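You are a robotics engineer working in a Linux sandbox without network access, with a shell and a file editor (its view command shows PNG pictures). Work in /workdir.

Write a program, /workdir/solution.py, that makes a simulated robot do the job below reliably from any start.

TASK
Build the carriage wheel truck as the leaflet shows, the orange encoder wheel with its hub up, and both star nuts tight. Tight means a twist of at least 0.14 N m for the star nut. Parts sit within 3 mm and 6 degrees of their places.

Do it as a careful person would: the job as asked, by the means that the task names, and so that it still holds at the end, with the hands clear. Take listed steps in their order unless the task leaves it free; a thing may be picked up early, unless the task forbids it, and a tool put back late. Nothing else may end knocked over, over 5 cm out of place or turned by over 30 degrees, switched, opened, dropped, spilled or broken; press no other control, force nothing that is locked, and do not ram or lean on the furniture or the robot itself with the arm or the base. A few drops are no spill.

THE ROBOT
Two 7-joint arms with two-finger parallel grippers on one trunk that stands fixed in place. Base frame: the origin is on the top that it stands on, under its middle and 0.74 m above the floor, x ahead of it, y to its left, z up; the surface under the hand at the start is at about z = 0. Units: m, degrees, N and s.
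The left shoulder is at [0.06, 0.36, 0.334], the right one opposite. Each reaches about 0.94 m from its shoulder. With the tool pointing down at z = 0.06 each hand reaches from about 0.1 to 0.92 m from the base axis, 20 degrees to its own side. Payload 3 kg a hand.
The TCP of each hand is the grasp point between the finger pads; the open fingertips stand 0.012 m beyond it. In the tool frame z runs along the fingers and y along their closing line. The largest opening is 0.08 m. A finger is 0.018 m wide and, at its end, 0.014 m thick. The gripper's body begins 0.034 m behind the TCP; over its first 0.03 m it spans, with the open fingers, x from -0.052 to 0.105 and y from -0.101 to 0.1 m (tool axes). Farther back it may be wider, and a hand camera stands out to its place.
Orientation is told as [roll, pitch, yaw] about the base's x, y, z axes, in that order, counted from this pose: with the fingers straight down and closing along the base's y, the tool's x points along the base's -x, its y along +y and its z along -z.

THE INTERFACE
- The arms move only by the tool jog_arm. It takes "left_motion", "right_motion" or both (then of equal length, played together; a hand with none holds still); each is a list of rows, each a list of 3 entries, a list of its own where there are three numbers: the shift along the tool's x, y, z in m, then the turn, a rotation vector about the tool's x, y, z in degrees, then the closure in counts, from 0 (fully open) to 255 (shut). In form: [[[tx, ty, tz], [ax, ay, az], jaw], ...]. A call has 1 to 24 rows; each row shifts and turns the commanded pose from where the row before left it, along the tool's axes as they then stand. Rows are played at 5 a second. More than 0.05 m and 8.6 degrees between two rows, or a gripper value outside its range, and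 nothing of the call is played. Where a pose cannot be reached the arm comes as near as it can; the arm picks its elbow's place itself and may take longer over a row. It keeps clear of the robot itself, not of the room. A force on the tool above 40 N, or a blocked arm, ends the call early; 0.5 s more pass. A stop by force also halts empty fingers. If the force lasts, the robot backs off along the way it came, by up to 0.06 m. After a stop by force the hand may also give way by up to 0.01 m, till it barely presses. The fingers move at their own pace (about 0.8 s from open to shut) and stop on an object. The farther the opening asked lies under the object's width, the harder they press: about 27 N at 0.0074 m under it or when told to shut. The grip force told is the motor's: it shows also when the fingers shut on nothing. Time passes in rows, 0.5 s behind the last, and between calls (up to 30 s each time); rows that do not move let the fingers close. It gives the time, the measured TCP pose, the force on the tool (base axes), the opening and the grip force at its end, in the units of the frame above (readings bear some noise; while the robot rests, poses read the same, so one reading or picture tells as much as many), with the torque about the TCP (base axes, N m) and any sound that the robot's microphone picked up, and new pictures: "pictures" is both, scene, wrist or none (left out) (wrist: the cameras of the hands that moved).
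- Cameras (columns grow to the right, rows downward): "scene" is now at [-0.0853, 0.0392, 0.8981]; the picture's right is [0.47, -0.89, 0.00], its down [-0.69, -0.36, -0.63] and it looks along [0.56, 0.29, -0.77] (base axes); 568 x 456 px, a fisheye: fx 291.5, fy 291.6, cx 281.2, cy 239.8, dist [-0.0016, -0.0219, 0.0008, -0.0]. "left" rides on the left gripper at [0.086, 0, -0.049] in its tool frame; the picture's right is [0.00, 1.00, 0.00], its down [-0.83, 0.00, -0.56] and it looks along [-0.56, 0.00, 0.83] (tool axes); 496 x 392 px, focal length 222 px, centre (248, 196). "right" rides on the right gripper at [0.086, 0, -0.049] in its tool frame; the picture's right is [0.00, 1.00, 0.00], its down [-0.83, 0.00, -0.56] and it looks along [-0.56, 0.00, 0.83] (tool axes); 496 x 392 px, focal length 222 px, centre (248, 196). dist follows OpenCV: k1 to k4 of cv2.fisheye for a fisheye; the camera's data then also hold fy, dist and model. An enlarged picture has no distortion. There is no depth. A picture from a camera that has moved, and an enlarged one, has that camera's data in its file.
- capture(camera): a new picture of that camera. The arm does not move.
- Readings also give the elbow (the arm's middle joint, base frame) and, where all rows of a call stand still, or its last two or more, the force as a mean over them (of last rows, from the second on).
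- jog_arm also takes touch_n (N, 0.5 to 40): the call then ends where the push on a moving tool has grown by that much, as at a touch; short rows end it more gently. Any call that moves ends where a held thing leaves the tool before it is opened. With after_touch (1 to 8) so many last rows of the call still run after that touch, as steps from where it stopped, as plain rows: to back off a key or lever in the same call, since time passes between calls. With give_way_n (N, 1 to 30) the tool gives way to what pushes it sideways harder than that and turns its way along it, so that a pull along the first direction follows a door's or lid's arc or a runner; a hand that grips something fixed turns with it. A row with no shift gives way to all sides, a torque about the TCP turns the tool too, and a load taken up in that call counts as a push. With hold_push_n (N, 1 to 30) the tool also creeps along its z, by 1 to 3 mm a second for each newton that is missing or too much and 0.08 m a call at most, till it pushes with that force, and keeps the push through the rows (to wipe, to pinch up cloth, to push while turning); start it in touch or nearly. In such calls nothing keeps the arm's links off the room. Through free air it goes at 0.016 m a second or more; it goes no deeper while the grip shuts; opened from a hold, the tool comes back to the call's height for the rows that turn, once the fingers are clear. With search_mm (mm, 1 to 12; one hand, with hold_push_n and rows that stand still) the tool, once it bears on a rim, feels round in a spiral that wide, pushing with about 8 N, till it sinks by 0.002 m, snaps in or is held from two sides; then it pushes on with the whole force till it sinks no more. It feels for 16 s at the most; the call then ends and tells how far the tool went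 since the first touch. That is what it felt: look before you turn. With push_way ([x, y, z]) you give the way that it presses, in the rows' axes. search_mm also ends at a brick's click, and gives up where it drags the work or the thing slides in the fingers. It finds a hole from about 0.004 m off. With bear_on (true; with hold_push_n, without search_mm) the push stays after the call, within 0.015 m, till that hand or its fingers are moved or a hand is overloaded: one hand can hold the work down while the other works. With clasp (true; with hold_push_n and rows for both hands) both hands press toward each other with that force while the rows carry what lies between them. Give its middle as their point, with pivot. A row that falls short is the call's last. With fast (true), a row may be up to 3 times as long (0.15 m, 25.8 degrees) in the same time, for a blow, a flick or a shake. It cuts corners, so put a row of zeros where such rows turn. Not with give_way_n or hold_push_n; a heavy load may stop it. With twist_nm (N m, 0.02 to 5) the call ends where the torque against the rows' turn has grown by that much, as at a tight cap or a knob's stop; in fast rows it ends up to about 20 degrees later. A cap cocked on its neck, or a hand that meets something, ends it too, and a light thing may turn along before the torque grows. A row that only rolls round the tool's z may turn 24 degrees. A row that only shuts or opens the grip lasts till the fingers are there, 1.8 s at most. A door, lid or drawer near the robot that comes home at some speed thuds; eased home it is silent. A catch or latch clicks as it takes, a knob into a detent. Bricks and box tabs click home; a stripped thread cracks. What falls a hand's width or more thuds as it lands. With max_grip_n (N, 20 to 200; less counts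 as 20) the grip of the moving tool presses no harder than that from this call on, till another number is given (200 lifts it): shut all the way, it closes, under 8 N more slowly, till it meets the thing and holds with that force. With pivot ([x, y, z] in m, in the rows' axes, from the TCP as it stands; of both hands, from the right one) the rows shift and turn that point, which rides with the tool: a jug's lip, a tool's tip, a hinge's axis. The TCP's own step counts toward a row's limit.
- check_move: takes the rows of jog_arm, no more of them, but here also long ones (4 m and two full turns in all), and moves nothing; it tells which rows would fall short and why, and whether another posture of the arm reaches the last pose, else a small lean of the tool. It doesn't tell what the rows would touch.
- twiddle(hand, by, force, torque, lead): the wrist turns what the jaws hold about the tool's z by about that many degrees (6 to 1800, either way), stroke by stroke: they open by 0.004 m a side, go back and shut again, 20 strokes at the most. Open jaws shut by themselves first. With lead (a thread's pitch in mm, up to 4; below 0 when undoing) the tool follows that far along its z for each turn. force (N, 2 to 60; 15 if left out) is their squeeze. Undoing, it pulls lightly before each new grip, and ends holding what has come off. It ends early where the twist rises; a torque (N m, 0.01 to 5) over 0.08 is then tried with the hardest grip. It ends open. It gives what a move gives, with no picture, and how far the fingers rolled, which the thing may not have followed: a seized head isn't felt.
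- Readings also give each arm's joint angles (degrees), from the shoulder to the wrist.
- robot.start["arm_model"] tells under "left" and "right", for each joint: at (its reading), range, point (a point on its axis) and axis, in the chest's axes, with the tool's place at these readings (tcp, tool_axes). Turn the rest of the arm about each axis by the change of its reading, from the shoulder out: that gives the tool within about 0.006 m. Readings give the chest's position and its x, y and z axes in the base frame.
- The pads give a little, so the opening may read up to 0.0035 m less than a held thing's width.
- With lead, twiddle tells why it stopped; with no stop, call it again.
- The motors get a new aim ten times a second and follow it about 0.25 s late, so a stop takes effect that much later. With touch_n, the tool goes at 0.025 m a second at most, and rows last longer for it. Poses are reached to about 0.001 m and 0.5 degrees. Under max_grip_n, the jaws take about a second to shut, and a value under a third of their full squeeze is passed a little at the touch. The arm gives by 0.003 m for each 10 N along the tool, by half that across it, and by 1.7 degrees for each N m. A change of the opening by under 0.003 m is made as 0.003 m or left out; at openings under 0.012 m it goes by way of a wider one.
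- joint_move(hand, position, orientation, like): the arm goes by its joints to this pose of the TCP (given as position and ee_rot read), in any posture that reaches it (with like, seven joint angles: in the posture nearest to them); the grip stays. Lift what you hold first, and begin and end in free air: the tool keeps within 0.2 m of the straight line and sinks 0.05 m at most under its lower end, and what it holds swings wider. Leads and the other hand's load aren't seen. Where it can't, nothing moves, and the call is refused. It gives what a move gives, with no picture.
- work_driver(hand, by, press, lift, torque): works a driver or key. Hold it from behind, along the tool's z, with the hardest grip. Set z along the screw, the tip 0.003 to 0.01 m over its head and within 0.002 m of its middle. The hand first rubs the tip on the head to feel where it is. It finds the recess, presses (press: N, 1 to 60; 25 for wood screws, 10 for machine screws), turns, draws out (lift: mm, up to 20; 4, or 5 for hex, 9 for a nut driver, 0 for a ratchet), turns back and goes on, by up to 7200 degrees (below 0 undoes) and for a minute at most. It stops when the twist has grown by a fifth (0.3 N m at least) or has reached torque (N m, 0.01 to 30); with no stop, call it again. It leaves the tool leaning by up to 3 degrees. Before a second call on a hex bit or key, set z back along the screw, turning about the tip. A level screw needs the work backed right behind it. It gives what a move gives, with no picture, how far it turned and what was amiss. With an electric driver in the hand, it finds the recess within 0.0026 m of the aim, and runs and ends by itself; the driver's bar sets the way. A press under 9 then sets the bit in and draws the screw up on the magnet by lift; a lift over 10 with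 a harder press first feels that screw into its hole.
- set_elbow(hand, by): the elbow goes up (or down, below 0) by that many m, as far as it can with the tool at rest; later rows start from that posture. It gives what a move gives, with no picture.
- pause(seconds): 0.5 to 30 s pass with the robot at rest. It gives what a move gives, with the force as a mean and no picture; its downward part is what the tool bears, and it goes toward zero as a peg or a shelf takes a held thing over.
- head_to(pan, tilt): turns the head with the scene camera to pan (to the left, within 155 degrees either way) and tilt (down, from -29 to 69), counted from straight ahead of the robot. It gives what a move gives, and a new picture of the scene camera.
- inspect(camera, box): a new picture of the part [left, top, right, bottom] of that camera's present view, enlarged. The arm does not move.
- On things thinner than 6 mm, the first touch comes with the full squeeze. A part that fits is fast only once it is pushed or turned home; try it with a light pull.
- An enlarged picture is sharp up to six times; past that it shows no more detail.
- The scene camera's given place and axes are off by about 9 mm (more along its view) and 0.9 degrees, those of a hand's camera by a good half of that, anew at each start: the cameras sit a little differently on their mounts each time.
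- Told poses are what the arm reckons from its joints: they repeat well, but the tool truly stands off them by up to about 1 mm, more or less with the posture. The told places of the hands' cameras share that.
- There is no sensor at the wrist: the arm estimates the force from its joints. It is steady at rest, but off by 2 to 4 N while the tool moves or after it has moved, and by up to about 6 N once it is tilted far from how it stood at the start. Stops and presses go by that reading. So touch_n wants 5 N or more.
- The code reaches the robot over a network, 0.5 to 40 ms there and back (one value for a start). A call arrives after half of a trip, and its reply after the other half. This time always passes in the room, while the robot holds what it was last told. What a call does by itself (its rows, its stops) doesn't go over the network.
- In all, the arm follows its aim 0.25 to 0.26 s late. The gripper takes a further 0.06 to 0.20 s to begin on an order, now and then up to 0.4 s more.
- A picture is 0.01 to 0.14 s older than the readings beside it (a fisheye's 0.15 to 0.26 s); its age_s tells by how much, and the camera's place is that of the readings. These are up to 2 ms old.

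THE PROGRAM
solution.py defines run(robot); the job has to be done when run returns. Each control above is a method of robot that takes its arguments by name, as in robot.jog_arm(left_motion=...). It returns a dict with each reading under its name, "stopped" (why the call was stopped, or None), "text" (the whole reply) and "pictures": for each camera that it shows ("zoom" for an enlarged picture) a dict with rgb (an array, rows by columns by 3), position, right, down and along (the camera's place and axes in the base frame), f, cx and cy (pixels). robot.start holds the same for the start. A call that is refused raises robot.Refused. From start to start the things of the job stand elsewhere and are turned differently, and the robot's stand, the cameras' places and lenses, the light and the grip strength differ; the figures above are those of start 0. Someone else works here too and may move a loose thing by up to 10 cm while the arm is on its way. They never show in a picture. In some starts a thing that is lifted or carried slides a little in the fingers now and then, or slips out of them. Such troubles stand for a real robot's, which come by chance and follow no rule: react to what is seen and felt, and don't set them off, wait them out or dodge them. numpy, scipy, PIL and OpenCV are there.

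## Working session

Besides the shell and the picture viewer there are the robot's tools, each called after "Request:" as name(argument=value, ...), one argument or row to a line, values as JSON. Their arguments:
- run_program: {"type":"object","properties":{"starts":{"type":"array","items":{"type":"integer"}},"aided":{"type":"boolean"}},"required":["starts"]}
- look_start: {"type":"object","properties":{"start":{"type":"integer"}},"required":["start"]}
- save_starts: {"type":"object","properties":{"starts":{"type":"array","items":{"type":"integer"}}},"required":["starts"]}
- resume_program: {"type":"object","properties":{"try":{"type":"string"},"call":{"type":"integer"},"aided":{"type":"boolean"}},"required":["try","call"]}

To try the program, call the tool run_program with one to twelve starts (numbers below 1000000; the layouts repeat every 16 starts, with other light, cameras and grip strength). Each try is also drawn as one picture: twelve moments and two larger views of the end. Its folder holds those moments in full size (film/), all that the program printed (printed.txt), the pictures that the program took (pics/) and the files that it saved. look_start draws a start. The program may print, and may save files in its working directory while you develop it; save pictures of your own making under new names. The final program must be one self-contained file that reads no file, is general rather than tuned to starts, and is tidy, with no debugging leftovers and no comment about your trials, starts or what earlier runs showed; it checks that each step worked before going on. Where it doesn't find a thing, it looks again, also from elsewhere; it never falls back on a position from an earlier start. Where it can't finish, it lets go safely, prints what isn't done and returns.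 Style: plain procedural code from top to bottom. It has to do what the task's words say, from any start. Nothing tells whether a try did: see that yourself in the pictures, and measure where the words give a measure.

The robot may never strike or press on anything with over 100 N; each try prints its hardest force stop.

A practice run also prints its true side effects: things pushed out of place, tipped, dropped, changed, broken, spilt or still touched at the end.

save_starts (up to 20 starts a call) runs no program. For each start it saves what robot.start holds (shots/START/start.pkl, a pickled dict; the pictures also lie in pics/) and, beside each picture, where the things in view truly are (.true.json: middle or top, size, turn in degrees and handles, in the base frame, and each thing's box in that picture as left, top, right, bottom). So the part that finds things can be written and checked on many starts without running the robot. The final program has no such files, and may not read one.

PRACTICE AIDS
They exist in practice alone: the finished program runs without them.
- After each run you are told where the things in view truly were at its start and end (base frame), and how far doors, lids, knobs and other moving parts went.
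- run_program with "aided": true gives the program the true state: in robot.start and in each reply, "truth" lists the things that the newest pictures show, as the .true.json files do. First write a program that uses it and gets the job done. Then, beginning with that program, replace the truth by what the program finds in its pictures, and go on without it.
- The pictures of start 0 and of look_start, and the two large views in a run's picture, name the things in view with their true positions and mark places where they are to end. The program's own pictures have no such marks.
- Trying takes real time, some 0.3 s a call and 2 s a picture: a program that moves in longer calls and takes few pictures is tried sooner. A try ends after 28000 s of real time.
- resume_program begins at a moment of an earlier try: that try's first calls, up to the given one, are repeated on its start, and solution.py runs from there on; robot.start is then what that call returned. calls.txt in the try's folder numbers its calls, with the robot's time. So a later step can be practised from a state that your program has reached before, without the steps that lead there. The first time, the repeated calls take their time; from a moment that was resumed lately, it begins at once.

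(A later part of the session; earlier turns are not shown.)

```bash
cd /workdir/dev; cat p4_find.py p5_arm.py
```

```text
# ---------------------------------------------------------------- finding things in a top view

def top_view(views, x0, x1, y0, y1):
    """Views from one place laid flat on the table, a pixel to the millimetre. Rows run along x."""
    x, y = np.meshgrid(np.arange(x0, x1, 0.001), np.arange(y0, y1, 0.001), indexing="ij")
    points = np.stack([x, y, 0 * x + 0.01], -1)
    rgb, seen = np.zeros(points.shape, np.uint8), np.zeros(x.shape, bool)
    for view in views:
        pixels = project(view, points).astype(np.float32)
        shown = inside(view, pixels, 1) & ~hidden_by_fingers(view, points.reshape(-1, 3)).reshape(x.shape)
        shown &= np.hypot(x - view["place"][0], y - view["place"][1]) < 1.5 * view["place"][2]
        rgb[shown] = cv2.remap(view["rgb"], pixels - 0.5, None, cv2.INTER_LINEAR)[shown]
        seen |= shown
    logs = np.log(rgb.astype(np.float32) + 8)
    logs -= np.median(logs[seen], 0) if seen.any() else 0
    logs[~seen] = 0
    r, g, b = np.moveaxis(logs, -1, 0)
    return dict(corner=np.array([x0, y0]), eye=views[0]["place"], seen=seen,
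                light=(r + g + b) / 3, red=r - g, yellow=g - b)


def ring_mean(image, inner, outer):
    radius = np.hypot(*np.mgrid[-outer:outer + 1, -outer:outer + 1])
    kernel = ((radius >= inner) & (radius <= outer)).astype(np.float32)
    return cv2.filter2D(image, -1, kernel / kernel.sum(), borderType=cv2.BORDER_REPLICATE)


def shifted(image, distance, angle):
    """At each pixel, the image's value that far off in that direction."""
    shift = np.array([[1, 0, -distance * np.sin(np.radians(angle))], [0, 1, -distance * np.cos(np.radians(angle))]])
    return cv2.warpAffine(image, shift, image.shape[::-1], borderMode=cv2.BORDER_REPLICATE)


def round_about(image, radius, patch=5):
    """Eight samples on a circle round each pixel, in rising order."""
    smooth = cv2.blur(image, (patch, patch))
    return np.sort([shifted(smooth, radius, angle) for angle in range(0, 360, 45)], 0)


def likeness(top, kind):
    """How much each pixel looks like the middle of a round part. 1 is just enough."""
    light, red, yellow = top["light"], top["red"], top["yellow"]
    if kind == "encoder":
        return (ring_mean(red, 0, 16) - np.maximum(0, round_about(red, 36)[5])) / 0.4
    if kind == "wheel":
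        face = round_about(light, 17, 3)[1]
        return np.minimum((face - ring_mean(light, 0, 9)) / 0.25, (face - round_about(light, 37)[5]) / 0.12)
    if kind == "nut":
        return (ring_mean(-light - np.abs(red) - np.abs(yellow), 0, 13) + round_about(light, 26)[1]) / 0.35
    brass = yellow - np.maximum(0, 1.5 * (red - 0.6 * yellow)) - np.maximum(0, -2 * red)
    return (ring_mean(brass, 0, 9) - np.maximum(0, round_about(yellow * (red > -0.15), 22)[5])) / 0.25


def find_parts(top):
    """Everything that looks like a part, each kind with the likeliest first."""
    found, free = [], top["seen"].astype(np.float32)

    def take_peaks(kind, score, radius, yaws):
        for _ in range(12):
            row, column = np.unravel_index((score * free).argmax(), score.shape)
            if score[row, column] * free[row, column] < 1:
                break
            place = at(top["corner"] + np.array([row, column]) / 1000, 0.0)
            found.append(new_part(kind, place, yaws[row, column], score[row, column]))
            cv2.circle(free, (int(column), int(row)), radius, 0, -1)

    yaws = np.zeros(free.shape)
    for kind, radius in (("encoder", 30), ("wheel", 34), ("nut", 24), ("spacer", 16)):
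        take_peaks(kind, likeness(top, kind), radius, yaws)
    hole = free * cv2.dilate(round_about(top["light"], 8, 3)[1] - ring_mean(top["light"], 0, 3), np.ones((3, 3)))
    best = np.zeros(free.shape)
    for yaw in range(180):
        three = np.minimum(hole, np.minimum(shifted(hole, 80, yaw), shifted(hole, -80, yaw))) / 0.3
        yaws[three > best] = yaw
        best = np.maximum(best, three)
    take_peaks("bar", best, 100, yaws)
    return found


def find_plates(top):
    """Places and yaws of green patches of the plate's size."""
    green = cv2.morphologyEx((cv2.blur(top["red"], (3, 3)) < -0.2).astype(np.uint8), cv2.MORPH_OPEN, np.ones((3, 3)))
    green = cv2.morphologyEx(green, cv2.MORPH_CLOSE, cv2.getStructuringElement(cv2.MORPH_ELLIPSE, (41, 41)))
    found = []
    for outline in cv2.findContours(green, cv2.RETR_EXTERNAL, cv2.CHAIN_APPROX_SIMPLE)[0]:
        corners = cv2.boxPoints(cv2.minAreaRect(outline))[:, ::-1] / 1000
        short, long = sorted(np.diff(corners[:3], axis=0), key=np.linalg.norm)
        if 0.215 < np.linalg.norm(long) < 0.27 and 0.065 < np.linalg.norm(short) < 0.105:
            found.append((at(top["corner"] + corners.mean(0), 0.0), bearing(long)))
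    return found


def find_leaflet(top):
    """The middle of the leaflet's lower edge and the way that it faces away: a long step up to white paper."""
    light = cv2.resize(top["light"], None, fx=0.5, fy=0.5, interpolation=cv2.INTER_AREA)
    middle = np.array(light.shape[::-1]) / 2
    best = 0.6, None
    for yaw in range(-40, 41):
        spin = cv2.getRotationMatrix2D(tuple(middle), -yaw, 1)
        level = cv2.warpAffine(light, spin, light.shape[::-1], borderMode=cv2.BORDER_REPLICATE)
        step = np.minimum(level[14:] - level[:-14], level[10:-4] - level[6:-8]) / 0.2
        score = cv2.blur(step.clip(-1, 1), (210, 1), borderType=cv2.BORDER_CONSTANT)
        row, column = np.unravel_index(score.argmax(), score.shape)
        if score.max() > best[0]:
            pixel = cv2.invertAffineTransform(spin) @ [column, row + 7, 1]
            best = score.max(), (at(top["corner"] + pixel[::-1] / 500, 0.0), yaw)
    return best[1]


def behind_leaflet(leaflet, eye, place):
    """Whether the leaflet's face hides a place on the table from an eye."""
    if leaflet is None:
        return False
    axes = turn([0, 0, leaflet[1]]) @ turn([0, 20, 0])
    eye, place = (eye - leaflet[0]) @ axes, (place - leaflet[0]) @ axes
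    if place[0] < -0.005 or eye[0] > 0:
        return False
    return abs(eye[1] + (place[1] - eye[1]) * eye[0] / (eye[0] - place[0])) < 0.225


# ---------------------------------------------------------------- moving the arms
# A pose is [x, y, z, yaw, lean]. The yaw is not wrapped, so it also tells how far the wrist is wound.

SIDE = {"left": 1, "right": -1}
TRAVEL_Z = 0.12
ARMS = {}
WORLD = {}


class Trouble(Exception):
    """Something did not work and has to be tried anew."""


def pose_of(place, yaw, lean=0.0):
    return np.array([*place, yaw, lean], float)


def raised(pose, z=TRAVEL_Z):
    return pose_of(at(pose, z), *pose[3:])


def backed(pose, distance):
    """The pose that far back along the fingers."""
    return pose_of(pose[:3] - distance * tool_axes(*pose[3:])[:, 2], *pose[3:])


def heading(hand, place):
    """The direction from an arm's base to a place."""
    return bearing((place[0] - 0.06, place[1] - 0.36 * SIDE[hand]))


def wound(hand, place, yaw):
    """About the angle of the last joint."""
    return SIDE[hand] * (yaw - heading(hand, place))


def note(reply):
    for hand, arm in ARMS.items():
        place = np.array(reply[hand + "_position"])
        axes = Rotation.from_euler("xyz", reply[hand + "_ee_rot"], degrees=True).as_matrix() @ TOOL_DOWN
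        rough_yaw = heading(hand, place) + SIDE[hand] * reply[hand + "_joint angles"][6]
        yaw = rough_yaw + wrap(bearing(axes[:, 1]) - 90 - rough_yaw)
        arm.update(place=place, axes=axes, opening=reply[hand + "_width"],
                   pose=pose_of(place, yaw, np.degrees(np.arctan2(axes[2, 0], -axes[2, 2]))))
    return reply


def settle(robot):
    note(robot.pause(seconds=0.5))


def steps(start, goals, shift, angle):
    """Poses on the way through some goals, no farther apart than this."""
    poses = []
    for goal in goals:
        way = goal - start
        count = int(max(1, np.ceil(np.linalg.norm(way[:3]) / shift), np.ceil(np.linalg.norm(way[3:]) / angle)))
        poses += [start + way * (i + 1) / count for i in range(count)]
        start = goal
    return poses


def rows_through(hand, poses):
    place, axes, rows = ARMS[hand]["place"], ARMS[hand]["axes"], []
    for pose in poses:
        goal = tool_axes(*pose[3:])
        rows.append([((pose[:3] - place) @ axes).tolist(), turn_vector(axes.T @ goal).tolist(), ARMS[hand]["jaw"]])
        place, axes = pose[:3], goal
    return rows


def is_empty(hand):
    """Whether the fingers are shut farther than any part lets them."""
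    return ARMS[hand]["opening"] < 0.012


def check_grip(hand):
    if ARMS[hand]["held"] and is_empty(hand):
        raise Trouble(f"the {ARMS[hand]['held']['kind']} has slipped out of the fingers")


def jog(robot, hand, rows, **options):
    """Plays rows. Tells whether they ran to their end."""
    reply = note(robot.jog_arm(**{hand + "_motion": rows}, **options))
    if "left the tool" in reply["text"]:
        settle(robot)
    check_grip(hand)
    return not reply["stopped"] and "stopped in row" not in reply["text"]


def move(robot, hand, *goals):
    """Moves in straight lines through some goals."""
    for goal in goals:
        poses = steps(ARMS[hand]["pose"], [goal], 0.04, 7.5)
        if not jog(robot, hand, rows_through(hand, poses[:24])):
            raise Trouble("a move was stopped")
        miss = ARMS[hand]["pose"] - poses[:24][-1]
        if np.linalg.norm(miss[:3]) > 0.008 or np.abs(miss[3:]).max() > 3:
            raise Trouble("the arm fell short")
        if len(poses) > 24:
            move(robot, hand, goal)


def why_not(robot, hand, goals):
    """Why the arm could not go through some goals, or None if it can."""
    try:
        rows = rows_through(hand, steps(ARMS[hand]["pose"], goals, 1.0, 45))
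        text = robot.check_move(**{hand + "_motion": rows})["text"]
    except robot.Refused as refusal:
        return str(refusal)
    return text if "short" in text else None


def rise(robot, hand, *goals):
    """Moves up through some goals, or a little beside them where the robot's own body is in the way."""
    swerves = [pose_of(size * turn([0, 0, way])[:, 0], 0) for size in (0.005, 0.015) for way in range(0, 360, 60)]
    ways = ([goal + swerve for goal in goals] for swerve in [0] + swerves)
    move(robot, hand, *next((way for way in ways if not why_not(robot, hand, way)), goals))


def shift(robot, hand, way, **options):
    """Shifts the tool without turning it. Tells whether it went all the way."""
    arm = ARMS[hand]
    count = int(np.clip(np.ceil(np.linalg.norm(way) / 0.004), 1, 24))
    return jog(robot, hand, [[(np.asarray(way) @ arm["axes"] / count).tolist(), [0, 0, 0], arm["jaw"]]] * count, **options)


def aim(robot, hand, point, target, tolerance):
    """Brings a point of the tool over a target by small corrections."""
    arm = ARMS[hand]
    for _ in range(8):
        miss = target - arm["place"] - arm["axes"] @ point
        if np.hypot(*miss[:2]) < tolerance and abs(miss[2]) < 0.0012:
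            break
        shift(robot, hand, 0.65 * miss)
        settle(robot)


def set_jaws(robot, hand, opening, **options):
    ARMS[hand]["jaw"] = int(round(255 * (1 - min(opening, 0.08) / 0.08)))
    jog(robot, hand, [[[0, 0, 0], [0, 0, 0], ARMS[hand]["jaw"]]], **options)


def grip(robot, hand, kind, force):
    """Shuts the fingers on a part."""
    set_jaws(robot, hand, 0.0, max_grip_n=force)
    settle(robot)
    return fits_fingers(hand, kind)


def fits_fingers(hand, kind):
    """Whether the fingers stand as far apart as a part is wide."""
    return abs(ARMS[hand]["opening"] + 0.001 - KINDS[kind]["width"]) < 0.004


def hub(hand, z, yaw=None, lean=0.0):
    """A pose in the open middle of the table."""
    place = (0.36, 0.12 * SIDE[hand], z)
    return pose_of(place, heading(hand, place) if yaw is None else yaw, lean)


def park_pose(hand):
    return pose_of((0.33, 0.7 * SIDE[hand], 0.42), 45 * SIDE[hand])


def park(robot, hand):
    """Takes an arm to its side of the table, out of the head camera's view."""
    if not ARMS[hand]["parked"]:
        way = find_way(robot, hand, [hub(hand, 0.3)])
        move(robot, hand, *(way or [raised(ARMS[hand]["pose"], 0.3), hub(hand, 0.3)]), park_pose(hand))
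        ARMS[hand]["parked"] = True


def use(robot, hand):
    """Makes this the working arm."""
    for other in ARMS:
        if other != hand:
            park(robot, other)
    if ARMS[hand]["parked"]:
        ARMS[hand]["parked"] = False
        move(robot, hand, hub(hand, 0.3))
    if not ARMS[hand]["calibrated"]:
        calibrate(robot, hand)


# ---------------------------------------------------------------- the hand cameras

CAMERA_PLACE = np.array([0.086, 0.0, -0.049])
CAMERA_AXES = turn([0, -34.25, 0]) @ turn([0, 0, 90])


def hand_view(robot, hand, points=None, margin=8):
    """A picture from a hand camera, enlarged round some points if any are given."""
    arm = ARMS[hand]
    camera = dict(place=arm["place"] + arm["axes"] @ arm["mount"][0], axes=arm["axes"] @ arm["mount"][1])
    if points is None:
        picture = robot.capture(camera=hand)["pictures"][hand]
    else:
        pixels, size = project({**arm["lens"], **camera}, points), np.array(arm["lens"]["rgb"].shape[1::-1])
        low, high = (pixels.min(0) - margin).clip(0, size), (pixels.max(0) + margin).clip(0, size)
        half = size / 2 * np.clip(((high - low) / size).max(), 1 / 6, 1)
        middle = np.clip((low + high) / 2, half, size - half)
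        box = [int(round(edge)) for edge in (*(middle - half), *(middle + half))]
        picture = robot.inspect(camera=hand, box=box)["pictures"]["zoom"]
    return dict({key: picture[key] for key in ("rgb", "f", "cx", "cy")}, **camera,
                tool=(arm["place"], arm["axes"], arm["opening"]))


def calibrate(robot, hand):
    """Finds how the camera truly sits on the hand, from where it sees the finger pads."""
    arm = ARMS[hand]
    set_jaws(robot, hand, 0.08)

    def sight(sides, margin):
        pads = np.vstack([box_corners(0.0095, 0.006, -0.007, 0.012) + [0, side * (arm["opening"] / 2 + 0.005), 0]
                          for side in sides])
        view = hand_view(robot, hand, pads @ arm["axes"].T + arm["place"], margin)
        del view["tool"]
        return dict(view, place=CAMERA_PLACE, axes=CAMERA_AXES), pad_model(arm["opening"])

    for attempt in range(4):
        settle(robot)
        arm["mount"], spread = (CAMERA_PLACE, CAMERA_AXES), [0.005] * 3 + [0.6] * 3
        both = sight((-1, 1), 45)
        depths = [(-CAMERA_PLACE * k, np.eye(3)) for k in np.arange(-0.22, 0.23, 0.02)]
        place, axes, _ = fit_pose([both], *slide_onto_edges(*both, depths, 60), spread, (8, 5, 3))
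        arm["mount"] = axes.T @ (CAMERA_PLACE - place), axes.T @ CAMERA_AXES
        place, axes, share = fit_pose([sight((-1,), 6), sight((1,), 6)], place, np.eye(3), spread, (15, 8, 4, 3))
        arm["mount"] = axes.T @ (CAMERA_PLACE - place), axes.T @ CAMERA_AXES
        if share > 0.9 - 0.1 * attempt:
            arm["calibrated"] = True
            return
        move(robot, hand, hub(hand, 0.3, heading(hand, arm["place"]) - SIDE[hand] * (45 + 45 * attempt), 15))
    raise Trouble("the finger pads were not seen")
```

```bash
cd /workdir/dev; cat p6_plan.py p7_look.py
```

```text
# ---------------------------------------------------------------- keeping clear of things

def pillar(xy, radius, top):
    """Points on the top and the side of an upright cylinder."""
    rings = [(r, top) for r in np.arange(radius, 0, -0.008)] + [(radius, z) for z in np.arange(top, 0, -0.012)[1:]]
    return np.vstack([arc_edge(r, z, "", count=max(6, int(r / 0.0012)), centre=xy)[0] for r, z in rings])


def sheet(place, axes, half_x, half_y, spacing=0.009):
    x, y = np.meshgrid(*[np.linspace(-half, half, int(2 * half / spacing) + 2) for half in (half_x, half_y)])
    return place + np.stack([x.ravel(), y.ravel()], 1) @ axes[:, :2].T


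def part_points(kind, place, axes):
    shape = KINDS[kind]
    if kind == "bar":
        return sheet(place + shape["height"] * axes[:, 2], axes, *shape["half"])
    return pillar((0, 0), shape["half"][0], shape["height"]) @ axes.T + place


def seat_place(seat):
    """Where the underside of a part belongs."""
    place, yaw = WORLD["plate"]
    return place + turn([0, 0, yaw]) @ [seat["stud"] * STUD_OFFSET, 0, seat["z"]]


def support(place):
    """The height of the top on which a loose part would lie at a place."""
    if WORLD["plate"] is None:
        return 0.0
    x, y, _ = np.abs((place - WORLD["plate"][0]) @ turn([0, 0, WORLD["plate"][1]]))
    tops = [PLATE_TOP if x < 0.12 and y < 0.04 else 0.0]
    for seat in WORLD["seats"]:
        on_wheel = seat["kind"] == "wheel" and apart(place, seat_place(seat)) < 0.026
        on_bar = seat["kind"] == "bar" and x < 0.098 and y < 0.013
        if seat["filled"] and (on_wheel or on_bar):
            tops.append(seat["z"] + KINDS[seat["kind"]]["height"])
    return max(tops)


def wanted(kind):
    return sum(seat["kind"] == kind and not seat["filled"] for seat in WORLD["seats"])


def likely_parts(kind):
    """The loose parts of a kind, no more of them than are still wanted."""
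    parts = [part for part in WORLD["loose"] if part["kind"] == kind]
    return sorted(parts, key=lambda part: -part["score"])[:wanted(kind)]


def obstacles(but=None):
    """Points on everything that stands on the table. With a part: all but that part and what it lies on."""
    points = [pillar((0, 0), 0.05, 0.06), sheet(np.array([0.015, 0, 0.1]), np.eye(3), 0.05, 0.025)]
    points += [part_points(part["kind"], part["place"], part_axes(part)) for part in WORLD["loose"] if part is not but
               and (part["score"] > 1.5 or any(part is likely for likely in likely_parts(part["kind"])))]
    if WORLD["leaflet"] is not None:
        edge, axes = WORLD["leaflet"][0], turn([0, 0, WORLD["leaflet"][1]])
        for slope in (-1, 1):
            middle = edge + axes @ [0.092 + 0.052 * slope + WORLD["leeway"], 0, 0.135]
            points.append(sheet(middle, axes @ turn([0, 70 * slope, 0]), 0.145, 0.22, 0.014))
    if WORLD["plate"] is not None:
        axes = turn([0, 0, WORLD["plate"][1]])
        points.append(sheet(WORLD["plate"][0] + PLATE_TOP * UP, axes, 0.12, 0.04))
        points += [pillar(seat_place(dict(stud=stud, z=0)), 0.004, STUD_TOP if stud else PIN_TOP) for stud in (-1, 0, 1)]
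        points += [part_points(seat["kind"], seat_place(seat), axes) for seat in WORLD["seats"] if seat["filled"]]
    points = np.vstack(points)
    return points[(points - but["place"]) @ but["tilt"][:, 2] > 0.002] if but else points


def hand_boxes(opening):
    """Low and high corners, in the tool frame, of boxes round the fingers, body, camera and wrist."""
    y = opening / 2
    return np.array([[[-0.010, y, -0.008], [0.010, y + 0.013, 0.012]], [[-0.010, -y - 0.013, -0.008], [0.010, -y, 0.012]],
                     [[-0.012, y, -0.036], [0.012, y + 0.026, -0.008]], [[-0.012, -y - 0.026, -0.036], [0.012, -y, -0.008]],
                     [[-0.028, -0.105, -0.17], [0.028, 0.105, -0.034]], [[-0.055, -0.022, -0.10], [0.108, 0.022, -0.044]],
                     [[-0.055, -0.055, -0.30], [0.055, 0.055, -0.10]]])


def gap(points, boxes):
    outside = np.maximum(0, np.maximum(boxes[:, None, 0] - points, points - boxes[:, None, 1]))
    return np.sqrt((outside ** 2).sum(-1).min(initial=1.0))


def clearance(poses, opening, points, held=None):
    """The least distance from the hand, and from what it holds, to the points."""
    boxes, least = hand_boxes(opening), 1.0
    for pose in poses:
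        near = (points[np.hypot(*(points[:, :2] - pose[:2]).T) < 0.25] - pose[:3]) @ tool_axes(*pose[3:])
        least = min(least, gap(near, boxes))
        if held:
            corners = kind_corners(held["kind"], 0, np.eye(3))
            least = min(least, gap((near - held["place"]) @ held["axes"], corners[None, [0, -1]]))
    return least


def alike(poses, pose):
    return (np.abs(poses - pose) < [0.05, 0.05, 1, 25, 8]).all(-1)


def shun(hand, pose):
    """Notes that a pose did not work, so that others are preferred from now on."""
    ARMS[hand]["shunned"] = np.vstack([ARMS[hand]["shunned"], pose])


def strain(hand, pose):
    """How awkward a pose is for an arm: 0 is easy, infinity is out of reach."""
    fingers = tool_axes(*pose[3:])[:, 2]
    flange = pose[:3] - 0.21 * fingers
    reach = flange - [0.06, 0.36 * SIDE[hand], 0.333]
    wrist = np.hypot(reach @ fingers, np.linalg.norm(np.cross(reach, fingers)) - 0.088)
    angle, other_arm = wound(hand, pose, pose[3]), apart(flange, (0.06, -0.36 * SIDE[hand]))
    if not (0.16 < wrist < 0.68 and -200 < angle < 110 and other_arm > 0.14):
        return np.inf
    crowding = 40 * max(0, 0.215 - wrist) + 15 * max(0, 0.3 - other_arm)
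    return crowding + wrist + ((angle + 25) / 130) ** 2 + abs(pose[4]) / 20 + 1.5 * alike(ARMS[hand]["shunned"], pose).sum()


def find_way(robot, hand, goals):
    """A clear way to the first goal from which the arm can go on through the others, or None."""
    arm, goal = ARMS[hand], goals[0]
    start, points = arm["pose"], obstacles()

    def middle(pose):
        return hub(hand, max(TRAVEL_Z, goal[2]), pose[3] - heading(hand, pose) + hub(hand, 0)[3], pose[4])

    for way in ([goal], [middle(goal), goal], [middle(start), middle(goal), goal]):
        if clearance(steps(start, way, 0.02, 10), arm["opening"], points, arm["held"]) > 0.005:
            reason = why_not(robot, hand, way + goals[1:])
            if not reason:
                return way
            if "no clear posture" in reason:
                break
    return None


def first(entry):
    return entry[0]


def rank(hand, options, opening, points, least=0.002):
    """Cost and poses of the options whose poses are clear of the points, the best first."""
    ranked = []
    for poses in options:
        cost = max(strain(hand, pose) for pose in poses)
        if cost < np.inf:
            room = clearance(steps(poses[0], poses, 0.025, 15), opening, points)
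            if room > least:
                ranked.append((cost + 2 * max(0, 1 - room / 0.025) ** 2 + 4 * max(0, 1 - room / 0.01), poses))
    return sorted(ranked, key=first)


def go_to_best(robot, hand, ranked):
    """Goes to the first pose of the best option that the arm can follow. Returns that option, or None."""
    ranked = list(ranked)
    for _ in range(min(len(ranked), 50)):
        _, poses = ranked.pop(0)
        way = find_way(robot, hand, poses)
        if way:
            move(robot, hand, *way)
            return poses
        shun(hand, poses[-1])
        ranked = sorted(((cost + 1.5 * alike(other[-1], poses[-1]), other) for cost, other in ranked), key=first)
    return None


def yaws_at(hand, place, period=None, phase=0.0):
    """The yaws that the wrist allows at a place: every 15 degrees, or those that repeat a phase."""
    middle = heading(hand, place) - 45 * SIDE[hand]
    if period is None:
        return middle + np.arange(-150, 151, 15)
    nearest = middle + wrap(phase - middle, period)
    return [yaw for yaw in nearest + period * np.arange(-1, 2) if abs(yaw - middle) < 156]


# ---------------------------------------------------------------- looking for things

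def take_stock(top):
    """Replaces what is known of the loose parts by what a top view shows."""
    sure, eye = cv2.erode(top["seen"].astype(np.uint8), np.ones((41, 41)), borderValue=0), top["eye"]

    def in_line(place, z):
        """Where the line of sight through a part with its underside here meets one with its underside at z."""
        return at(eye + (place - eye) * (eye[2] - 0.01 - z) / (eye[2] - 0.01 - place[2]), z)

    def covered(part):
        ends = [-0.08, 0, 0.08] if part["kind"] == "bar" else [0]
        points = in_line(part["place"], 0) + np.outer(ends, turn([0, 0, part["yaw"]])[:, 0])
        pixels = ((points[:, :2] - top["corner"]) * 1000).astype(int)
        return ((pixels >= 0) & (pixels < sure.shape)).all() and sure[tuple(pixels.T)].all()

    def mounted(part):
        return any(seat["filled"] and seat["kind"] == part["kind"] and
                   apart(in_line(part["place"], seat["z"]), seat_place(seat)) < KINDS[seat["kind"]]["half"][0] + 0.005
                   for seat in WORLD["seats"])

    found = []
    for part in find_parts(top):
        on_table = part["place"][0] > -0.02 and apart(part["place"], (0, 0)) > 0.055
        if on_table and not mounted(part) and not behind_leaflet(WORLD["leaflet"], eye, part["place"]):
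            places = [in_line(part["place"], z) for z in (0.062, 0.042, PLATE_TOP, 0.0)]
            part["place"] = next(place for place in places if support(place) > place[2] - 0.001)
            if part["place"][2] == 0 or part["kind"] in WORLD["dropped"]:
                found.append(part)
    WORLD["loose"] = found + [old for old in WORLD["loose"] if not covered(old) and not any(
        new["kind"] == old["kind"] and apart(new["place"], old["place"]) < 0.02 for new in found)]
    return found


def survey(robot):
    """Looks over the whole table with the head camera."""
    for hand in ARMS:
        park(robot, hand)

    def head_view(picture):
        return dict({key: picture[key] for key in ("rgb", "f", "cx", "cy", "dist") if key in picture},
                    place=np.array(picture["position"]) + WORLD["head_error"],
                    axes=np.array([picture["right"], picture["down"], picture["along"]]).T)

    whole, views = head_view(note(robot.head_to(pan=0, tilt=66))["pictures"]["scene"]), []
    for xs in ((-0.08, 0.3), (0.24, 0.66)):
        for ys in ((-0.6, -0.16), (-0.22, 0.22), (0.16, 0.6)):
            pixels = project(whole, [(x, y, 0) for x in xs for y in ys]).clip(0, whole["rgb"].shape[1::-1])
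            box = [int(edge) for edge in (*pixels.min(0), *pixels.max(0))]
            views.append(head_view(robot.inspect(camera="scene", box=box)["pictures"]["zoom"]))
    top = top_view(views, -0.06, 0.68, -0.58, 0.58)
    WORLD["leaflet"] = find_leaflet(top) or WORLD["leaflet"]
    for place, yaw in plates_in(top):
        move_plate(place, yaw, 0.012)
    take_stock(top)


def plates_in(top):
    return [plate for plate in find_plates(top) if not behind_leaflet(WORLD["leaflet"], top["eye"], plate[0])]


def move_plate(place, yaw, tolerance=0.0):
    """Notes where the plate is, keeping the names of its ends."""
    old_place, old_yaw = WORLD["plate"] or (place, yaw)
    if WORLD["plate"] is None or apart(place, old_place) + 0.002 * abs(wrap(yaw - old_yaw, 180)) >= tolerance:
        WORLD.update(plate=(place, old_yaw + wrap(yaw - old_yaw, 180)), measured_by=None)


def go_above(robot, hand, spot):
    """Takes a hand camera high above a spot, to another pose each time. Tells whether it got there."""
    options = [[pose_of(at(spot, z), yaw, lean)] for z in (0.22, 0.3) for lean in (15, 30) for yaw in yaws_at(hand, spot)]
    if not go_to_best(robot, hand, rank(hand, options, 0.08, obstacles())):
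        return False
    settle(robot)
    shun(hand, ARMS[hand]["pose"])
    return True


def look_down(robot, hand, spot):
    """Looks round a spot with a hand camera."""
    x, y = spot[:2]
    if not go_above(robot, hand, spot):
        return
    views = [hand_view(robot, hand), hand_view(robot, hand, box_corners(0.1, 0.1, 0, 0.02) + [x, y, 0])]
    top = top_view(views, max(-0.06, x - 0.3), x + 0.3, max(-0.6, y - 0.3), min(0.6, y + 0.3))
    for place, yaw in plates_in(top):
        move_plate(place, yaw, 0.02)
    take_stock(top)


def look_about(robot, is_found):
    """Looks with the hand cameras, also where the arms hide the table from the head, until a thing is found."""
    for spot in ((0.34, 0.47), (0.34, -0.47), (0.2, -0.1), (0.2, 0.1), (0.42, 0.25), (0.42, -0.25)):
        if not is_found():
            hand = "left" if spot[1] > 0 else "right"
            use(robot, hand)
            look_down(robot, hand, spot)


def plate_views(hand):
    """Poses with the camera over the plate, and the whole plate in its picture."""
    place, plate_yaw = WORLD["plate"]
    options = []
    for skew, lean, z in [(s, lean, z) for s in (0, -20, 20, -45, 45) for lean in (0, 15, 30) for z in (0.135, 0.17)]:
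        for yaw in yaws_at(hand, place, 180, plate_yaw + 90 + skew):
            axes = tool_axes(yaw, lean)
            eye = place - turn([0, 0, yaw])[:, 0] * (0.033 - 0.002 * lean)
            pose = pose_of(at(eye - axes @ ARMS[hand]["mount"][0], z), yaw, lean)
            options.append((strain(hand, pose) + abs(skew) / 15 + 10 * z, [pose]))
    return sorted((option for option in options if option[0] < np.inf), key=first)


def see_plate(robot, hand):
    """Goes over the plate and measures where it is."""
    for _ in range(4):
        if not go_to_best(robot, hand, plate_views(hand)):
            raise Trouble("the plate is out of reach")
        settle(robot)
        old, yaw = WORLD["plate"]
        view = hand_view(robot, hand, box_corners(0.125, 0.045, 0, 0.014) @ turn([0, 0, yaw]).T + old, 12)
        patches = find_plates(top_view([view], old[0] - 0.2, old[0] + 0.2, old[1] - 0.2, old[1] + 0.2))
        for place, yaw in [(old, yaw)] + patches:
            place, axes, _ = fit_pose([(view, plate_model(rough=True))], place, turn([0, 0, yaw]),
                                      [0.01, 0.01, 1e-5, 1e-4, 1e-4, 3], (20, 8))
            place, axes, _ = fit_pose([(view, plate_model())], at(place, 0.0), axes,
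                                      [0.005, 0.005, 0.001, 1e-4, 1e-4, 2], (6, 3, 3))
            ends, sides = (edge_share(view, plate_model(ends, not ends), place, axes) for ends in (True, False))
            if ends > 0.15 and sides > 0.25:
                move_plate(place, bearing(axes[:, 0]))
                if apart(place, old) < 0.012:
                    WORLD["measured_by"] = hand
                    return
                break
        else:
            shun(hand, ARMS[hand]["pose"])
            patches = [patch for patch in patches if apart(patch[0], old) < 0.15]
            if patches:
                move_plate(*patches[0])
            else:
                look_down(robot, hand, old)
    raise Trouble("the plate could not be measured")


def plate_stays(robot, hand):
    """Whether the plate's edges are still where they were measured."""
    place, yaw = WORLD["plate"]
    return fit_pose([(hand_view(robot, hand), plate_model(rough=True))], place, turn([0, 0, yaw]),
                    [0.002, 0.002, 0.001, 1e-4, 1e-4, 0.5], (5, 3))[2] > 0.25


def fit_part(view, model, poses, reach, perched):
    """Fits a part, from the likeliest of some trial poses at one height. Only a perched one may tilt or rise."""
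    eye, place = view["place"], poses[0][0]
    pixels = int(np.clip(reach * view["f"] / np.linalg.norm(place - eye), 4, 90))
    start, axes = slide_onto_edges(view, model, poses, pixels)
    start = eye + (start - eye) * (place - eye)[2] / (start - eye)[2]
    if perched:
        return fit_pose([(view, model)], start, axes, [0.01, 0.01, 0.01, 10, 10, 4], (16, 10, 6, 3, 3))
    return fit_pose([(view, model)], start, axes, [0.003, 0.003, 0.0004, 1e-4, 1e-4, 4], (12, 6, 3, 3))


def move_part(part, place, axes):
    yaw = bearing(axes[:, 0])
    part.update(place=place, yaw=yaw, tilt=axes @ turn([0, 0, -yaw]))


def see_part(robot, hand, part, reach):
    """Measures a part that is within reach of its known place. Tells whether it is there."""
    kind, place, axes = part["kind"], part["place"], part_axes(part)
    view = hand_view(robot, hand, kind_corners(kind, place, axes), 6 + 1000 * reach)
    spins = {"nut": np.arange(0, 51, 5.7), "bar": np.arange(-3, 3.1, 0.5)}.get(kind, [0])
    poses = [(place, axes @ turn([0, 0, spin])) for spin in spins]
    place, axes, share = fit_part(view, KINDS[kind]["model"], poses, reach, part["perched"])
    if share > 0.45:
        move_part(part, place, axes)
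    return share > 0.45


def fit_fallen(view, part):
    """Fits a part as lying flat and as perched on something. Tells whether either fits."""
    shape, place, fits = KINDS[part["kind"]], part["place"], []
    spins = {"nut": np.arange(0, 51, 10.3), "bar": np.arange(-3, 3.1, 1.5)}.get(part["kind"], [0])
    for angle, perched in ((0, False), (0, True), (12, True), (24, True), (36, True)):
        tilts = [turn(angle * turn([0, 0, part["yaw"] + way])[:, 0]) for way in range(0, 360 if angle else 1, 45)]
        lifted = place + shape["half"][0] * np.sin(np.radians(angle)) * UP
        poses = [(lifted, tilt @ turn([0, 0, part["yaw"] + spin])) for tilt in tilts for spin in spins]
        fit = fit_part(view, shape["model"], poses, 0.012, perched)
        if not perched or fit[0][2] > place[2] + 0.002:
            fits.append((*fit, perched))
    place, axes, share, perched = max(fits, key=lambda fit: fit[2] - 0.1 * fit[3])
    if share > 0.6:
        move_part(part, place, axes)
        part["perched"] = perched
    return share > 0.6


def forget(part):
    WORLD["loose"] = [other for other in WORLD["loose"] if other is not part]


def see_again(robot, hand, part):
    """Looks at a loose part and its surroundings from above. Tells whether it is still about there."""
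    (x, y, _), span = part["place"], 0.2 if part["kind"] == "bar" else 0.13
    found = take_stock(top_view([hand_view(robot, hand)], x - span, x + span, y - span, y + span))
    forget(part)
    for new in found:
        if new["kind"] == part["kind"] and apart(new["place"], (x, y)) < 0.025:
            forget(new)
            if not part["perched"]:
                part.update(place=new["place"], yaw=new["yaw"], score=new["score"])
            break
    if not see_part(robot, hand, part, 0.01):
        return False
    WORLD["loose"].append(part)
    return True


def see_held(robot, hand):
    """Measures how the part sits in the fingers. Tells whether that could be made out."""
    arm, held = ARMS[hand], ARMS[hand]["held"]
    check_grip(hand)
    shape = KINDS[held["kind"]]
    corners = kind_corners(held["kind"], held["place"], held["axes"])
    view = hand_view(robot, hand, corners @ arm["axes"].T + arm["place"], 12)
    view.update(place=arm["mount"][0], axes=arm["mount"][1], tool=(np.zeros(3), np.eye(3), arm["opening"]))
    sight, middle = (view, shape["model"]), (0, 0, shape["height"] / 2)
    spin = 3 if held["kind"] == "nut" else 0.5
    place, axes, share = fit_pose([sight], held["place"], held["axes"], [0.0005, 0.001, 0.0005, 0.1, 0.5, spin], (8, 4, 3), middle)
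    if share < 0.8 * held["share"]:
        centre = held["place"] + held["axes"] @ middle
        trials = [(centre + depth * (centre - view["place"]) - turn([0, tilt, 0]) @ held["axes"] @ middle,
                   turn([0, tilt, 0]) @ held["axes"]) for tilt in range(-24, 25, 3) for depth in np.arange(-0.06, 0.1, 0.02)]
        slid = fit_pose([sight], *slide_onto_edges(*sight, trials, 70), [0.002, 0.001, 0.002, 0.1, 3, spin], (10, 6, 3, 3), middle)
        place, axes, share = max((place, axes, share), slid, key=lambda fit: fit[2])
    if share > 0.4:
        held.update(place=place, axes=axes, share=share)
    return share > 0.4


def upright_lean(held):
    """The lean of the tool at which the held part is upright."""
    return np.degrees(np.arctan2(held["axes"][0, 2], -held["axes"][2, 2]))


def see_seat(robot, hand, seat):
    """How far above its seat a part is on its stud, or None if it is not there."""
    see_plate(robot, hand)
    place, yaw = seat_place(seat), WORLD["plate"][1]
    corners = kind_corners(seat["kind"], place, turn([0, 0, yaw]))
    view = hand_view(robot, hand, np.vstack([corners, corners + (STUD_TOP - seat["z"]) * UP]), 6)
    spins = np.arange(0, 51, 8.5) if seat["kind"] == "nut" else [0]
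    fits = [fit_pose([(view, KINDS[seat["kind"]]["model"])], place + z * UP, turn([0, 0, yaw + spin]),
                     [0.0004, 0.0004, 0.001, 0.3, 0.3, 4], (6, 3))
            for z in np.arange(0, STUD_TOP - seat["z"] + 0.002, 0.002) for spin in spins]
    best, _, share = max(fits, key=lambda fit: fit[2] - 2 * (fit[0][2] - place[2]))
    return best[2] - place[2] if share > 0.35 else None
```

```bash
cd /workdir/dev; sed -n 1,330p p8_job.py
```

```text
# ---------------------------------------------------------------- picking and placing

def grasp_height(kind, lean):
    """The TCP's height over a part's underside, with the fingertips just clear."""
    return KINDS[kind]["shelf"] + 0.002 + 0.012 * np.cos(np.radians(lean)) + 0.009 * abs(np.sin(np.radians(lean)))


def open_width(kind):
    return KINDS[kind]["width"] + 0.012


def seat_cost(hand, seat, lean):
    """How awkward it would be for a hand with this lean to put a part on."""
    place = seat_place(seat)
    yaws = yaws_at(hand, place, 180 if seat["kind"] == "bar" else None, WORLD["plate"][1])
    strains = [strain(hand, pose_of(at(place, max(place[2] + 0.017, 0.047)), yaw, lean)) for yaw in yaws]
    return min(strains + [8])


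def slant(part, yaw):
    """How far a part leans the way that a tool with this yaw would."""
    up = part["tilt"][:, 2] @ turn([0, 0, yaw])
    return np.degrees(np.arctan2(up[0], up[2]))


def aside(part):
    """A small step away from whatever a round part nearly touches, so that the fingers get past that."""
    ways = (part["place"] - obstacles(but=part)) * [1, 1, 0]
    way = ways[np.linalg.norm(ways, axis=1) < KINDS[part["kind"]]["half"][1] + 0.013].sum(0)
    return 0.004 * way / max(np.linalg.norm(way), 1e-9) * (part["kind"] != "bar")


def grasp_pose(part, yaw, lean, offset):
    """The pose that takes a part. This lean is counted from the part's axis."""
    place = part["place"] + grasp_height(part["kind"], lean) * part["tilt"][:, 2]
    across = turn([0, 0, yaw])[:, 0]
    return pose_of(place + across * (offset @ across), yaw, lean + slant(part, yaw))


def grasp_options(hand, part, seat, points, least):
    """Ranked ways to take a part: above it, where it is measured, and round it. The pads lie along its axis."""
    kind, place, offset, ranked = part["kind"], part["place"], aside(part), []
    if kind == "bar":
        yaws = yaws_at(hand, place, 180, part["yaw"])
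    else:
        yaws = [yaw for yaw in (*yaws_at(hand, place), *yaws_at(hand, place, 180, bearing(offset)))
                if abs(part["tilt"][:, 2] @ tool_axes(yaw)[:, 1]) < 0.12]
    for lean in (0, 15) if kind == "bar" else (0, 15, 30, 45):
        grasps = [grasp_pose(part, yaw, lean, offset) for yaw in yaws]
        options = [[raised(backed(grasp, 0.06), TRAVEL_Z + place[2]), backed(grasp, 0.06), grasp]
                   for grasp in grasps if -8 < grasp[4] < 47]
        later = seat_cost(hand, seat, lean)
        ranked += [(cost + later, poses) for cost, poses in rank(hand, options, open_width(kind), points, least)]
    return sorted(ranked, key=first)


def slide_goals(part, seat, points):
    """Nearby spots to which the bar can slide freely, and where a hand fits round it."""
    low, box = points[points[:, 2] < 0.03] * [1, 1, 0], kind_corners("bar", 0, np.eye(3))[None, [0, -1]]
    start = pose_of(at(part["place"], 0), part["yaw"])

    def room(pose):
        return gap((low - pose[:3]) @ turn([0, 0, pose[3]]), box)

    grid = np.arange(-0.24, 0.25, 0.02)
    ways = [pose_of((x, y, 0), spin) for x in grid for y in grid for spin in range(-45, 46, 15)]
    least = min(0.012, room(start) - 0.001)
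    for way in sorted(ways, key=lambda way: np.linalg.norm(way[:4] * [1, 1, 0, 0.002])):
        goal = start + way
        if room(goal) > 0.015 and clearance([raised(goal, 0.014), raised(goal, 0.014) + pose_of((0, 0, 0), 180)], 0.038, points) > 0.015:
            if min(room(pose) for pose in steps(start, [goal], 0.015, 8)) > least:
                moved = dict(part, place=goal[:3], yaw=goal[3])
                if any(cost < 4 for hand in ARMS for cost, _ in grasp_options(hand, moved, seat, points, 0.022)):
                    yield way


def slide_bar(robot, part, seat):
    """Slides the bar under the fingertips, out of a place that is too narrow for the hand. Tells whether it tried."""
    points, choices = obstacles(but=part), []
    for count, way in zip(range(25), slide_goals(part, seat, points)):
        for hand in ARMS:
            presses = [pose_of(at(part["place"], 0.008 + grasp_height("bar", lean)), yaw, lean)
                       for lean in (0, 15, 30) for yaw in yaws_at(hand, part["place"], 180, part["yaw"] + 90)]
            options = [[raised(press), press, press + way] for press in presses]
            choices += [(cost + 0.05 * count + 0.3 * ARMS[hand]["parked"], hand, poses)
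                        for cost, poses in rank(hand, options, 0.06, points, 0.006)]
    for hand in sorted(ARMS, key=lambda hand: min([cost for cost, side, _ in choices if side == hand] + [np.inf])):
        ranked = sorted(((cost, poses) for cost, side, poses in choices if side == hand), key=first)
        if not ranked:
            continue
        use(robot, hand)
        set_jaws(robot, hand, 0.06)
        poses = go_to_best(robot, hand, ranked)
        if poses:
            settle(robot)
            start = pose_of(at(part["place"], 0), part["yaw"])
            if not see_again(robot, hand, part) or apart(part["place"], start) > 0.02:
                return True
            error = pose_of(at(part["place"] - start[:3], 0), wrap(part["yaw"] - start[3], 180))
            move(robot, hand, raised(poses[1] + error, poses[1][2] + 0.008))
            shift(robot, hand, -0.014 * UP, touch_n=7)
            arm = ARMS[hand]
            path = steps(arm["pose"], [raised(poses[2], arm["pose"][2])], max(0.004, apart(poses[2], arm["pose"]) / 23), 3)
            jog(robot, hand, rows_through(hand, path), hold_push_n=12, push_way=(-UP @ arm["axes"]).tolist())
            part.update(place=at(arm["place"], 0), yaw=part["yaw"] + arm["pose"][3] - (poses[1] + error)[3])
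            rise(robot, hand, raised(arm["pose"]))
            return True
    return False


def topple(robot, hand, part, place, axis):
    """Lays a spacer flat that stands on its rim, by a push of the shut fingertips near its top."""
    points, offset, ranked = obstacles(but=part), aside(part), []
    for way in (axis, -axis):
        crowded = np.hypot(*(points - place - 0.014 * way)[:, :2].T).min() < 0.009
        starts = [pose_of(place + offset - 0.024 * way + (0.0138 + grasp_height("spacer", lean)) * UP, yaw, lean)
                  for lean in (0, 15, 30, 45) for phase in (0, 90) for yaw in yaws_at(hand, place, 180, bearing(way) + phase)]
        options = [[raised(start), start, start + pose_of(0.027 * way, 0)] for start in starts]
        ranked += [(cost + 10 * crowded, poses) for cost, poses in rank(hand, options, 0.0, points, 0.001)]
    set_jaws(robot, hand, 0.0)
    poses = go_to_best(robot, hand, sorted(ranked, key=first))
    if poses:
        move(robot, hand, raised(poses[1], poses[1][2] + 0.012))
        for goal in poses[1:]:
            shift(robot, hand, goal[:3] - ARMS[hand]["place"], touch_n=9)
        rise(robot, hand, raised(poses[2]))
        forget(part)
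        look_down(robot, hand, place)


def study(robot, part):
    """Finds how a part lies that may have fallen. A spacer on its rim is laid flat."""
    hand = min(ARMS, key=lambda hand: 0.2 * ARMS[hand]["parked"] - SIDE[hand] * part["place"][1])
    use(robot, hand)
    part["studied"] = True
    if go_above(robot, hand, part["place"]):
        view = hand_view(robot, hand, kind_corners(part["kind"], part["place"], part_axes(part)), 16)
        if not fit_fallen(view, part) and part["kind"] == "spacer":
            poses = [(part["place"], turn([0, 0, yaw])) for yaw in range(0, 180, 10)]
            place, axes, share = fit_part(view, rolling_spacer_model, poses, 0.012, False)
            if share > 0.45:
                topple(robot, hand, part, place, axes[:, 0])


def find_kind(robot, kind):
    """The loose parts of a kind, which are looked for if none is known, and studied if one has been dropped."""
    if not likely_parts(kind):
        survey(robot)
    look_about(robot, lambda: likely_parts(kind))
    for _ in range(6):
        doubtful = [part for part in likely_parts(kind) if kind in WORLD["dropped"] and not part["studied"]]
        if doubtful:
            study(robot, doubtful[0])
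    return likely_parts(kind)


def go_over_part(robot, seat):
    """Takes a hand over a part for this seat. Returns the hand, the part and the poses that take it.

    A part that has fallen onto the plate goes first, before anything covers it. Where no part
    is in reach, the hand may go a little nearer to the leaflet the next time.
    """
    kind = seat["kind"]
    for _ in range(3):
        choices = []
        for part in find_kind(robot, kind):
            least = 0.012 if kind == "bar" and part["place"][2] < 0.003 else 0.002
            for hand in ARMS:
                ranked = grasp_options(hand, part, seat, obstacles(but=part), least)
                if ranked:
                    cost = ranked[0][0] + 0.3 * ARMS[hand]["parked"] - 20 * (part["place"][2] > 0.005)
                    choices.append((cost, hand, part, ranked))
        for _, hand, part, ranked in sorted(choices, key=first):
            use(robot, hand)
            set_jaws(robot, hand, open_width(kind))
            if WORLD["measured_by"] != hand:
                see_plate(robot, hand)
            poses = go_to_best(robot, hand, ranked)
            if poses:
                return hand, part, poses
        if kind != "bar" or not likely_parts(kind) or not slide_bar(robot, likely_parts(kind)[0], seat):
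            break
    WORLD["loose"] = [part for part in WORLD["loose"] if part["kind"] != kind]
    WORLD["leeway"] = min(WORLD["leeway"] + 0.005, 0.015)
    raise Trouble(f"no {kind} was found in reach")


def find_grasp(robot, seat):
    """Measures a part from above. Returns the hand, the part, and the yaw and the lean with which to take it."""
    kind = seat["kind"]
    for _ in range(4):
        hand, part, (_, _, planned) = go_over_part(robot, seat)
        yaw, lean = planned[3], planned[4] - slant(part, planned[3])
        settle(robot)
        if not see_again(robot, hand, part):
            shun(hand, planned)
            continue
        if kind == "bar":
            yaw += wrap(part["yaw"] - yaw, 180)
        grasp = grasp_pose(part, yaw, lean, aside(part))
        if np.linalg.norm(grasp[:3] - planned[:3]) < 0.025:
            if rank(hand, [[backed(grasp, 0.06), grasp]], open_width(kind), obstacles(but=part)):
                return hand, part, yaw, lean
    raise Trouble(f"no {kind} was where it had been seen")


def pick(robot, seat):
    """Picks up a part for this seat. Returns the hand that holds it."""
    hand, part, yaw, lean = find_grasp(robot, seat)
    arm, kind, offset = ARMS[hand], seat["kind"], aside(part)
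    grasp = grasp_pose(part, yaw, lean, offset)
    move(robot, hand, backed(grasp, 0.06), backed(grasp, 0.035))
    settle(robot)
    if not see_part(robot, hand, part, 0.003):
        raise Trouble(f"the {kind} is no longer there")
    grasp[:3] = grasp_pose(part, yaw, lean, offset)[:3]
    aim(robot, hand, np.zeros(3), backed(grasp, 0.035)[:3], 0.0006)
    shift(robot, hand, grasp[:3] - arm["place"], touch_n=9)
    if arm["place"][2] > grasp[2] + 0.003:
        raise Trouble(f"the fingers did not get round the {kind}")
    gripped = grip(robot, hand, kind, 200)
    forget(part)
    upright = tool_axes(arm["pose"][3], arm["pose"][4] - slant(part, yaw))
    arm["held"] = dict(kind=kind, place=(part["place"] - arm["place"]) @ arm["axes"] * [1, 0, 1], share=0.6,
                       axes=upright.T @ turn([0, 0, part["yaw"] if kind == "nut" else arm["pose"][3]]))
    if not gripped:
        raise Trouble(f"the {kind} is not gripped as it should be")
    see_held(robot, hand)
    near_post = kind == "bar" and apart(grasp, (0, 0)) < 0.2
    away = pose_of(part["place"] / np.linalg.norm(part["place"]) * 0.025 * near_post, 0)
    rise(robot, hand, backed(grasp, 0.03) + away, raised(backed(grasp, 0.06), TRAVEL_Z + part["place"][2]) + away)
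    return hand


def holding_pose(held, place, yaw):
    """The pose that holds the part upright with its underside at a place."""
    lean = upright_lean(held)
    return pose_of(place - tool_axes(yaw, lean) @ held["place"], yaw, lean)


def seat_options(hand, seat):
    """Ranked ways to put the held part on: above the stud, and as far down as the hand's body lets it go."""
    held, place = ARMS[hand]["held"], seat_place(seat)
    skew = bearing(tool_axes(0, upright_lean(held)) @ held["axes"][:, 0])
    options = []
    for yaw in yaws_at(hand, place, 180 if seat["kind"] == "bar" else None, WORLD["plate"][1] - skew):
        down = holding_pose(held, place + 0.003 * UP, yaw)
        options.append([raised(down), raised(down, max(down[2], STUD_TOP - 0.029))])
    return rank(hand, options, ARMS[hand]["opening"] + 0.006, obstacles())


def underside(hand):
    arm = ARMS[hand]
    return arm["place"] + arm["axes"] @ arm["held"]["place"]


def hover(robot, hand, place, yaw):
    """Holds the part upright and still at a place, however it has come to sit in the fingers."""
    held = ARMS[hand]["held"]
    for attempt in range(4):
        before = held["place"], upright_lean(held)
        settle(robot)
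        if not see_held(robot, hand):
            break
        if attempt and np.linalg.norm(held["place"] - before[0]) < 0.002 and abs(upright_lean(held) - before[1]) < 2:
            return
        if held["kind"] == "bar":
            yaw += wrap(WORLD["plate"][1] - bearing(tool_axes(yaw, upright_lean(held)) @ held["axes"][:, 0]), 180)
        move(robot, hand, holding_pose(held, place, yaw))
    raise Trouble(f"the {held['kind']} has slid too far in the fingers")


def lower(robot, hand, z):
    """Lowers the tool to a height, with light pushes for as long as they get it farther."""
    arm, before = ARMS[hand], np.inf
    while z + 0.001 < arm["place"][2] < before - 0.0007:
        before = arm["place"][2]
        shift(robot, hand, (z - before) * UP, touch_n=10)


def thread_on(robot, hand, seat, wary):
    """Brings the held part down over its stud. Where it meets the tip, it tries beside that spot.

    wary: first make sure that the plate has not been moved.
    """
    arm, held = ARMS[hand], ARMS[hand]["held"]
    poses = go_to_best(robot, hand, seat_options(hand, seat))
    if not poses:
        raise Trouble("the stud is out of reach with this grip")
    tip = seat_place(dict(seat, z=PIN_TOP if seat["kind"] == "encoder" else STUD_TOP))
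    for offset in ((0, 0), (1, 0), (-1, 0), (0.5, 1), (-0.5, -1), (-0.5, 1), (0.5, -1), (2, 0), (-2, 0)):
        hover(robot, hand, tip + 0.008 * UP, poses[0][3])
        if wary and not plate_stays(robot, hand):
            return False
        if seat["kind"] == "bar":
            level_bar(robot, hand)
        aim(robot, hand, held["place"], tip + turn([0, 0, poses[0][3]]) @ (0.0015 * at(offset, 2)), 0.0003)
        lean = upright_lean(held)
        lower(robot, hand, arm["place"][2] - 0.010)
        settle(robot)
        seen = see_held(robot, hand)
        if seen and underside(hand)[2] < tip[2] - 0.004 and abs(upright_lean(held) - lean) < 3:
            if seat["kind"] != "nut":
                lower(robot, hand, poses[1][2])
            return True
        shift(robot, hand, 0.014 * UP)
    return False


def level_bar(robot, hand):
    """Turns the held bar level and along the plate by small corrections."""
    arm = ARMS[hand]
    for _ in range(5):
        along = arm["axes"] @ arm["held"]["axes"][:, 0]
        miss = wrap(WORLD["plate"][1] - bearing(along), 180) * UP + np.degrees(along[2]) * np.cross(UP, along)
        if abs(miss[2]) < 0.2 and np.hypot(*miss[:2]) < 0.6:
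            break
        jog(robot, hand, [[[0, 0, 0], (0.7 * np.clip(miss, -4, 4) @ arm["axes"]).tolist(), arm["jaw"]]])
        settle(robot)


def let_go(robot, hand):
    """Opens the fingers a little and rises."""
    arm = ARMS[hand]
    kind, arm["held"] = arm["held"]["kind"], None
    set_jaws(robot, hand, KINDS[kind]["width"] + 0.008)
    rise(robot, hand, raised(arm["pose"]))
```

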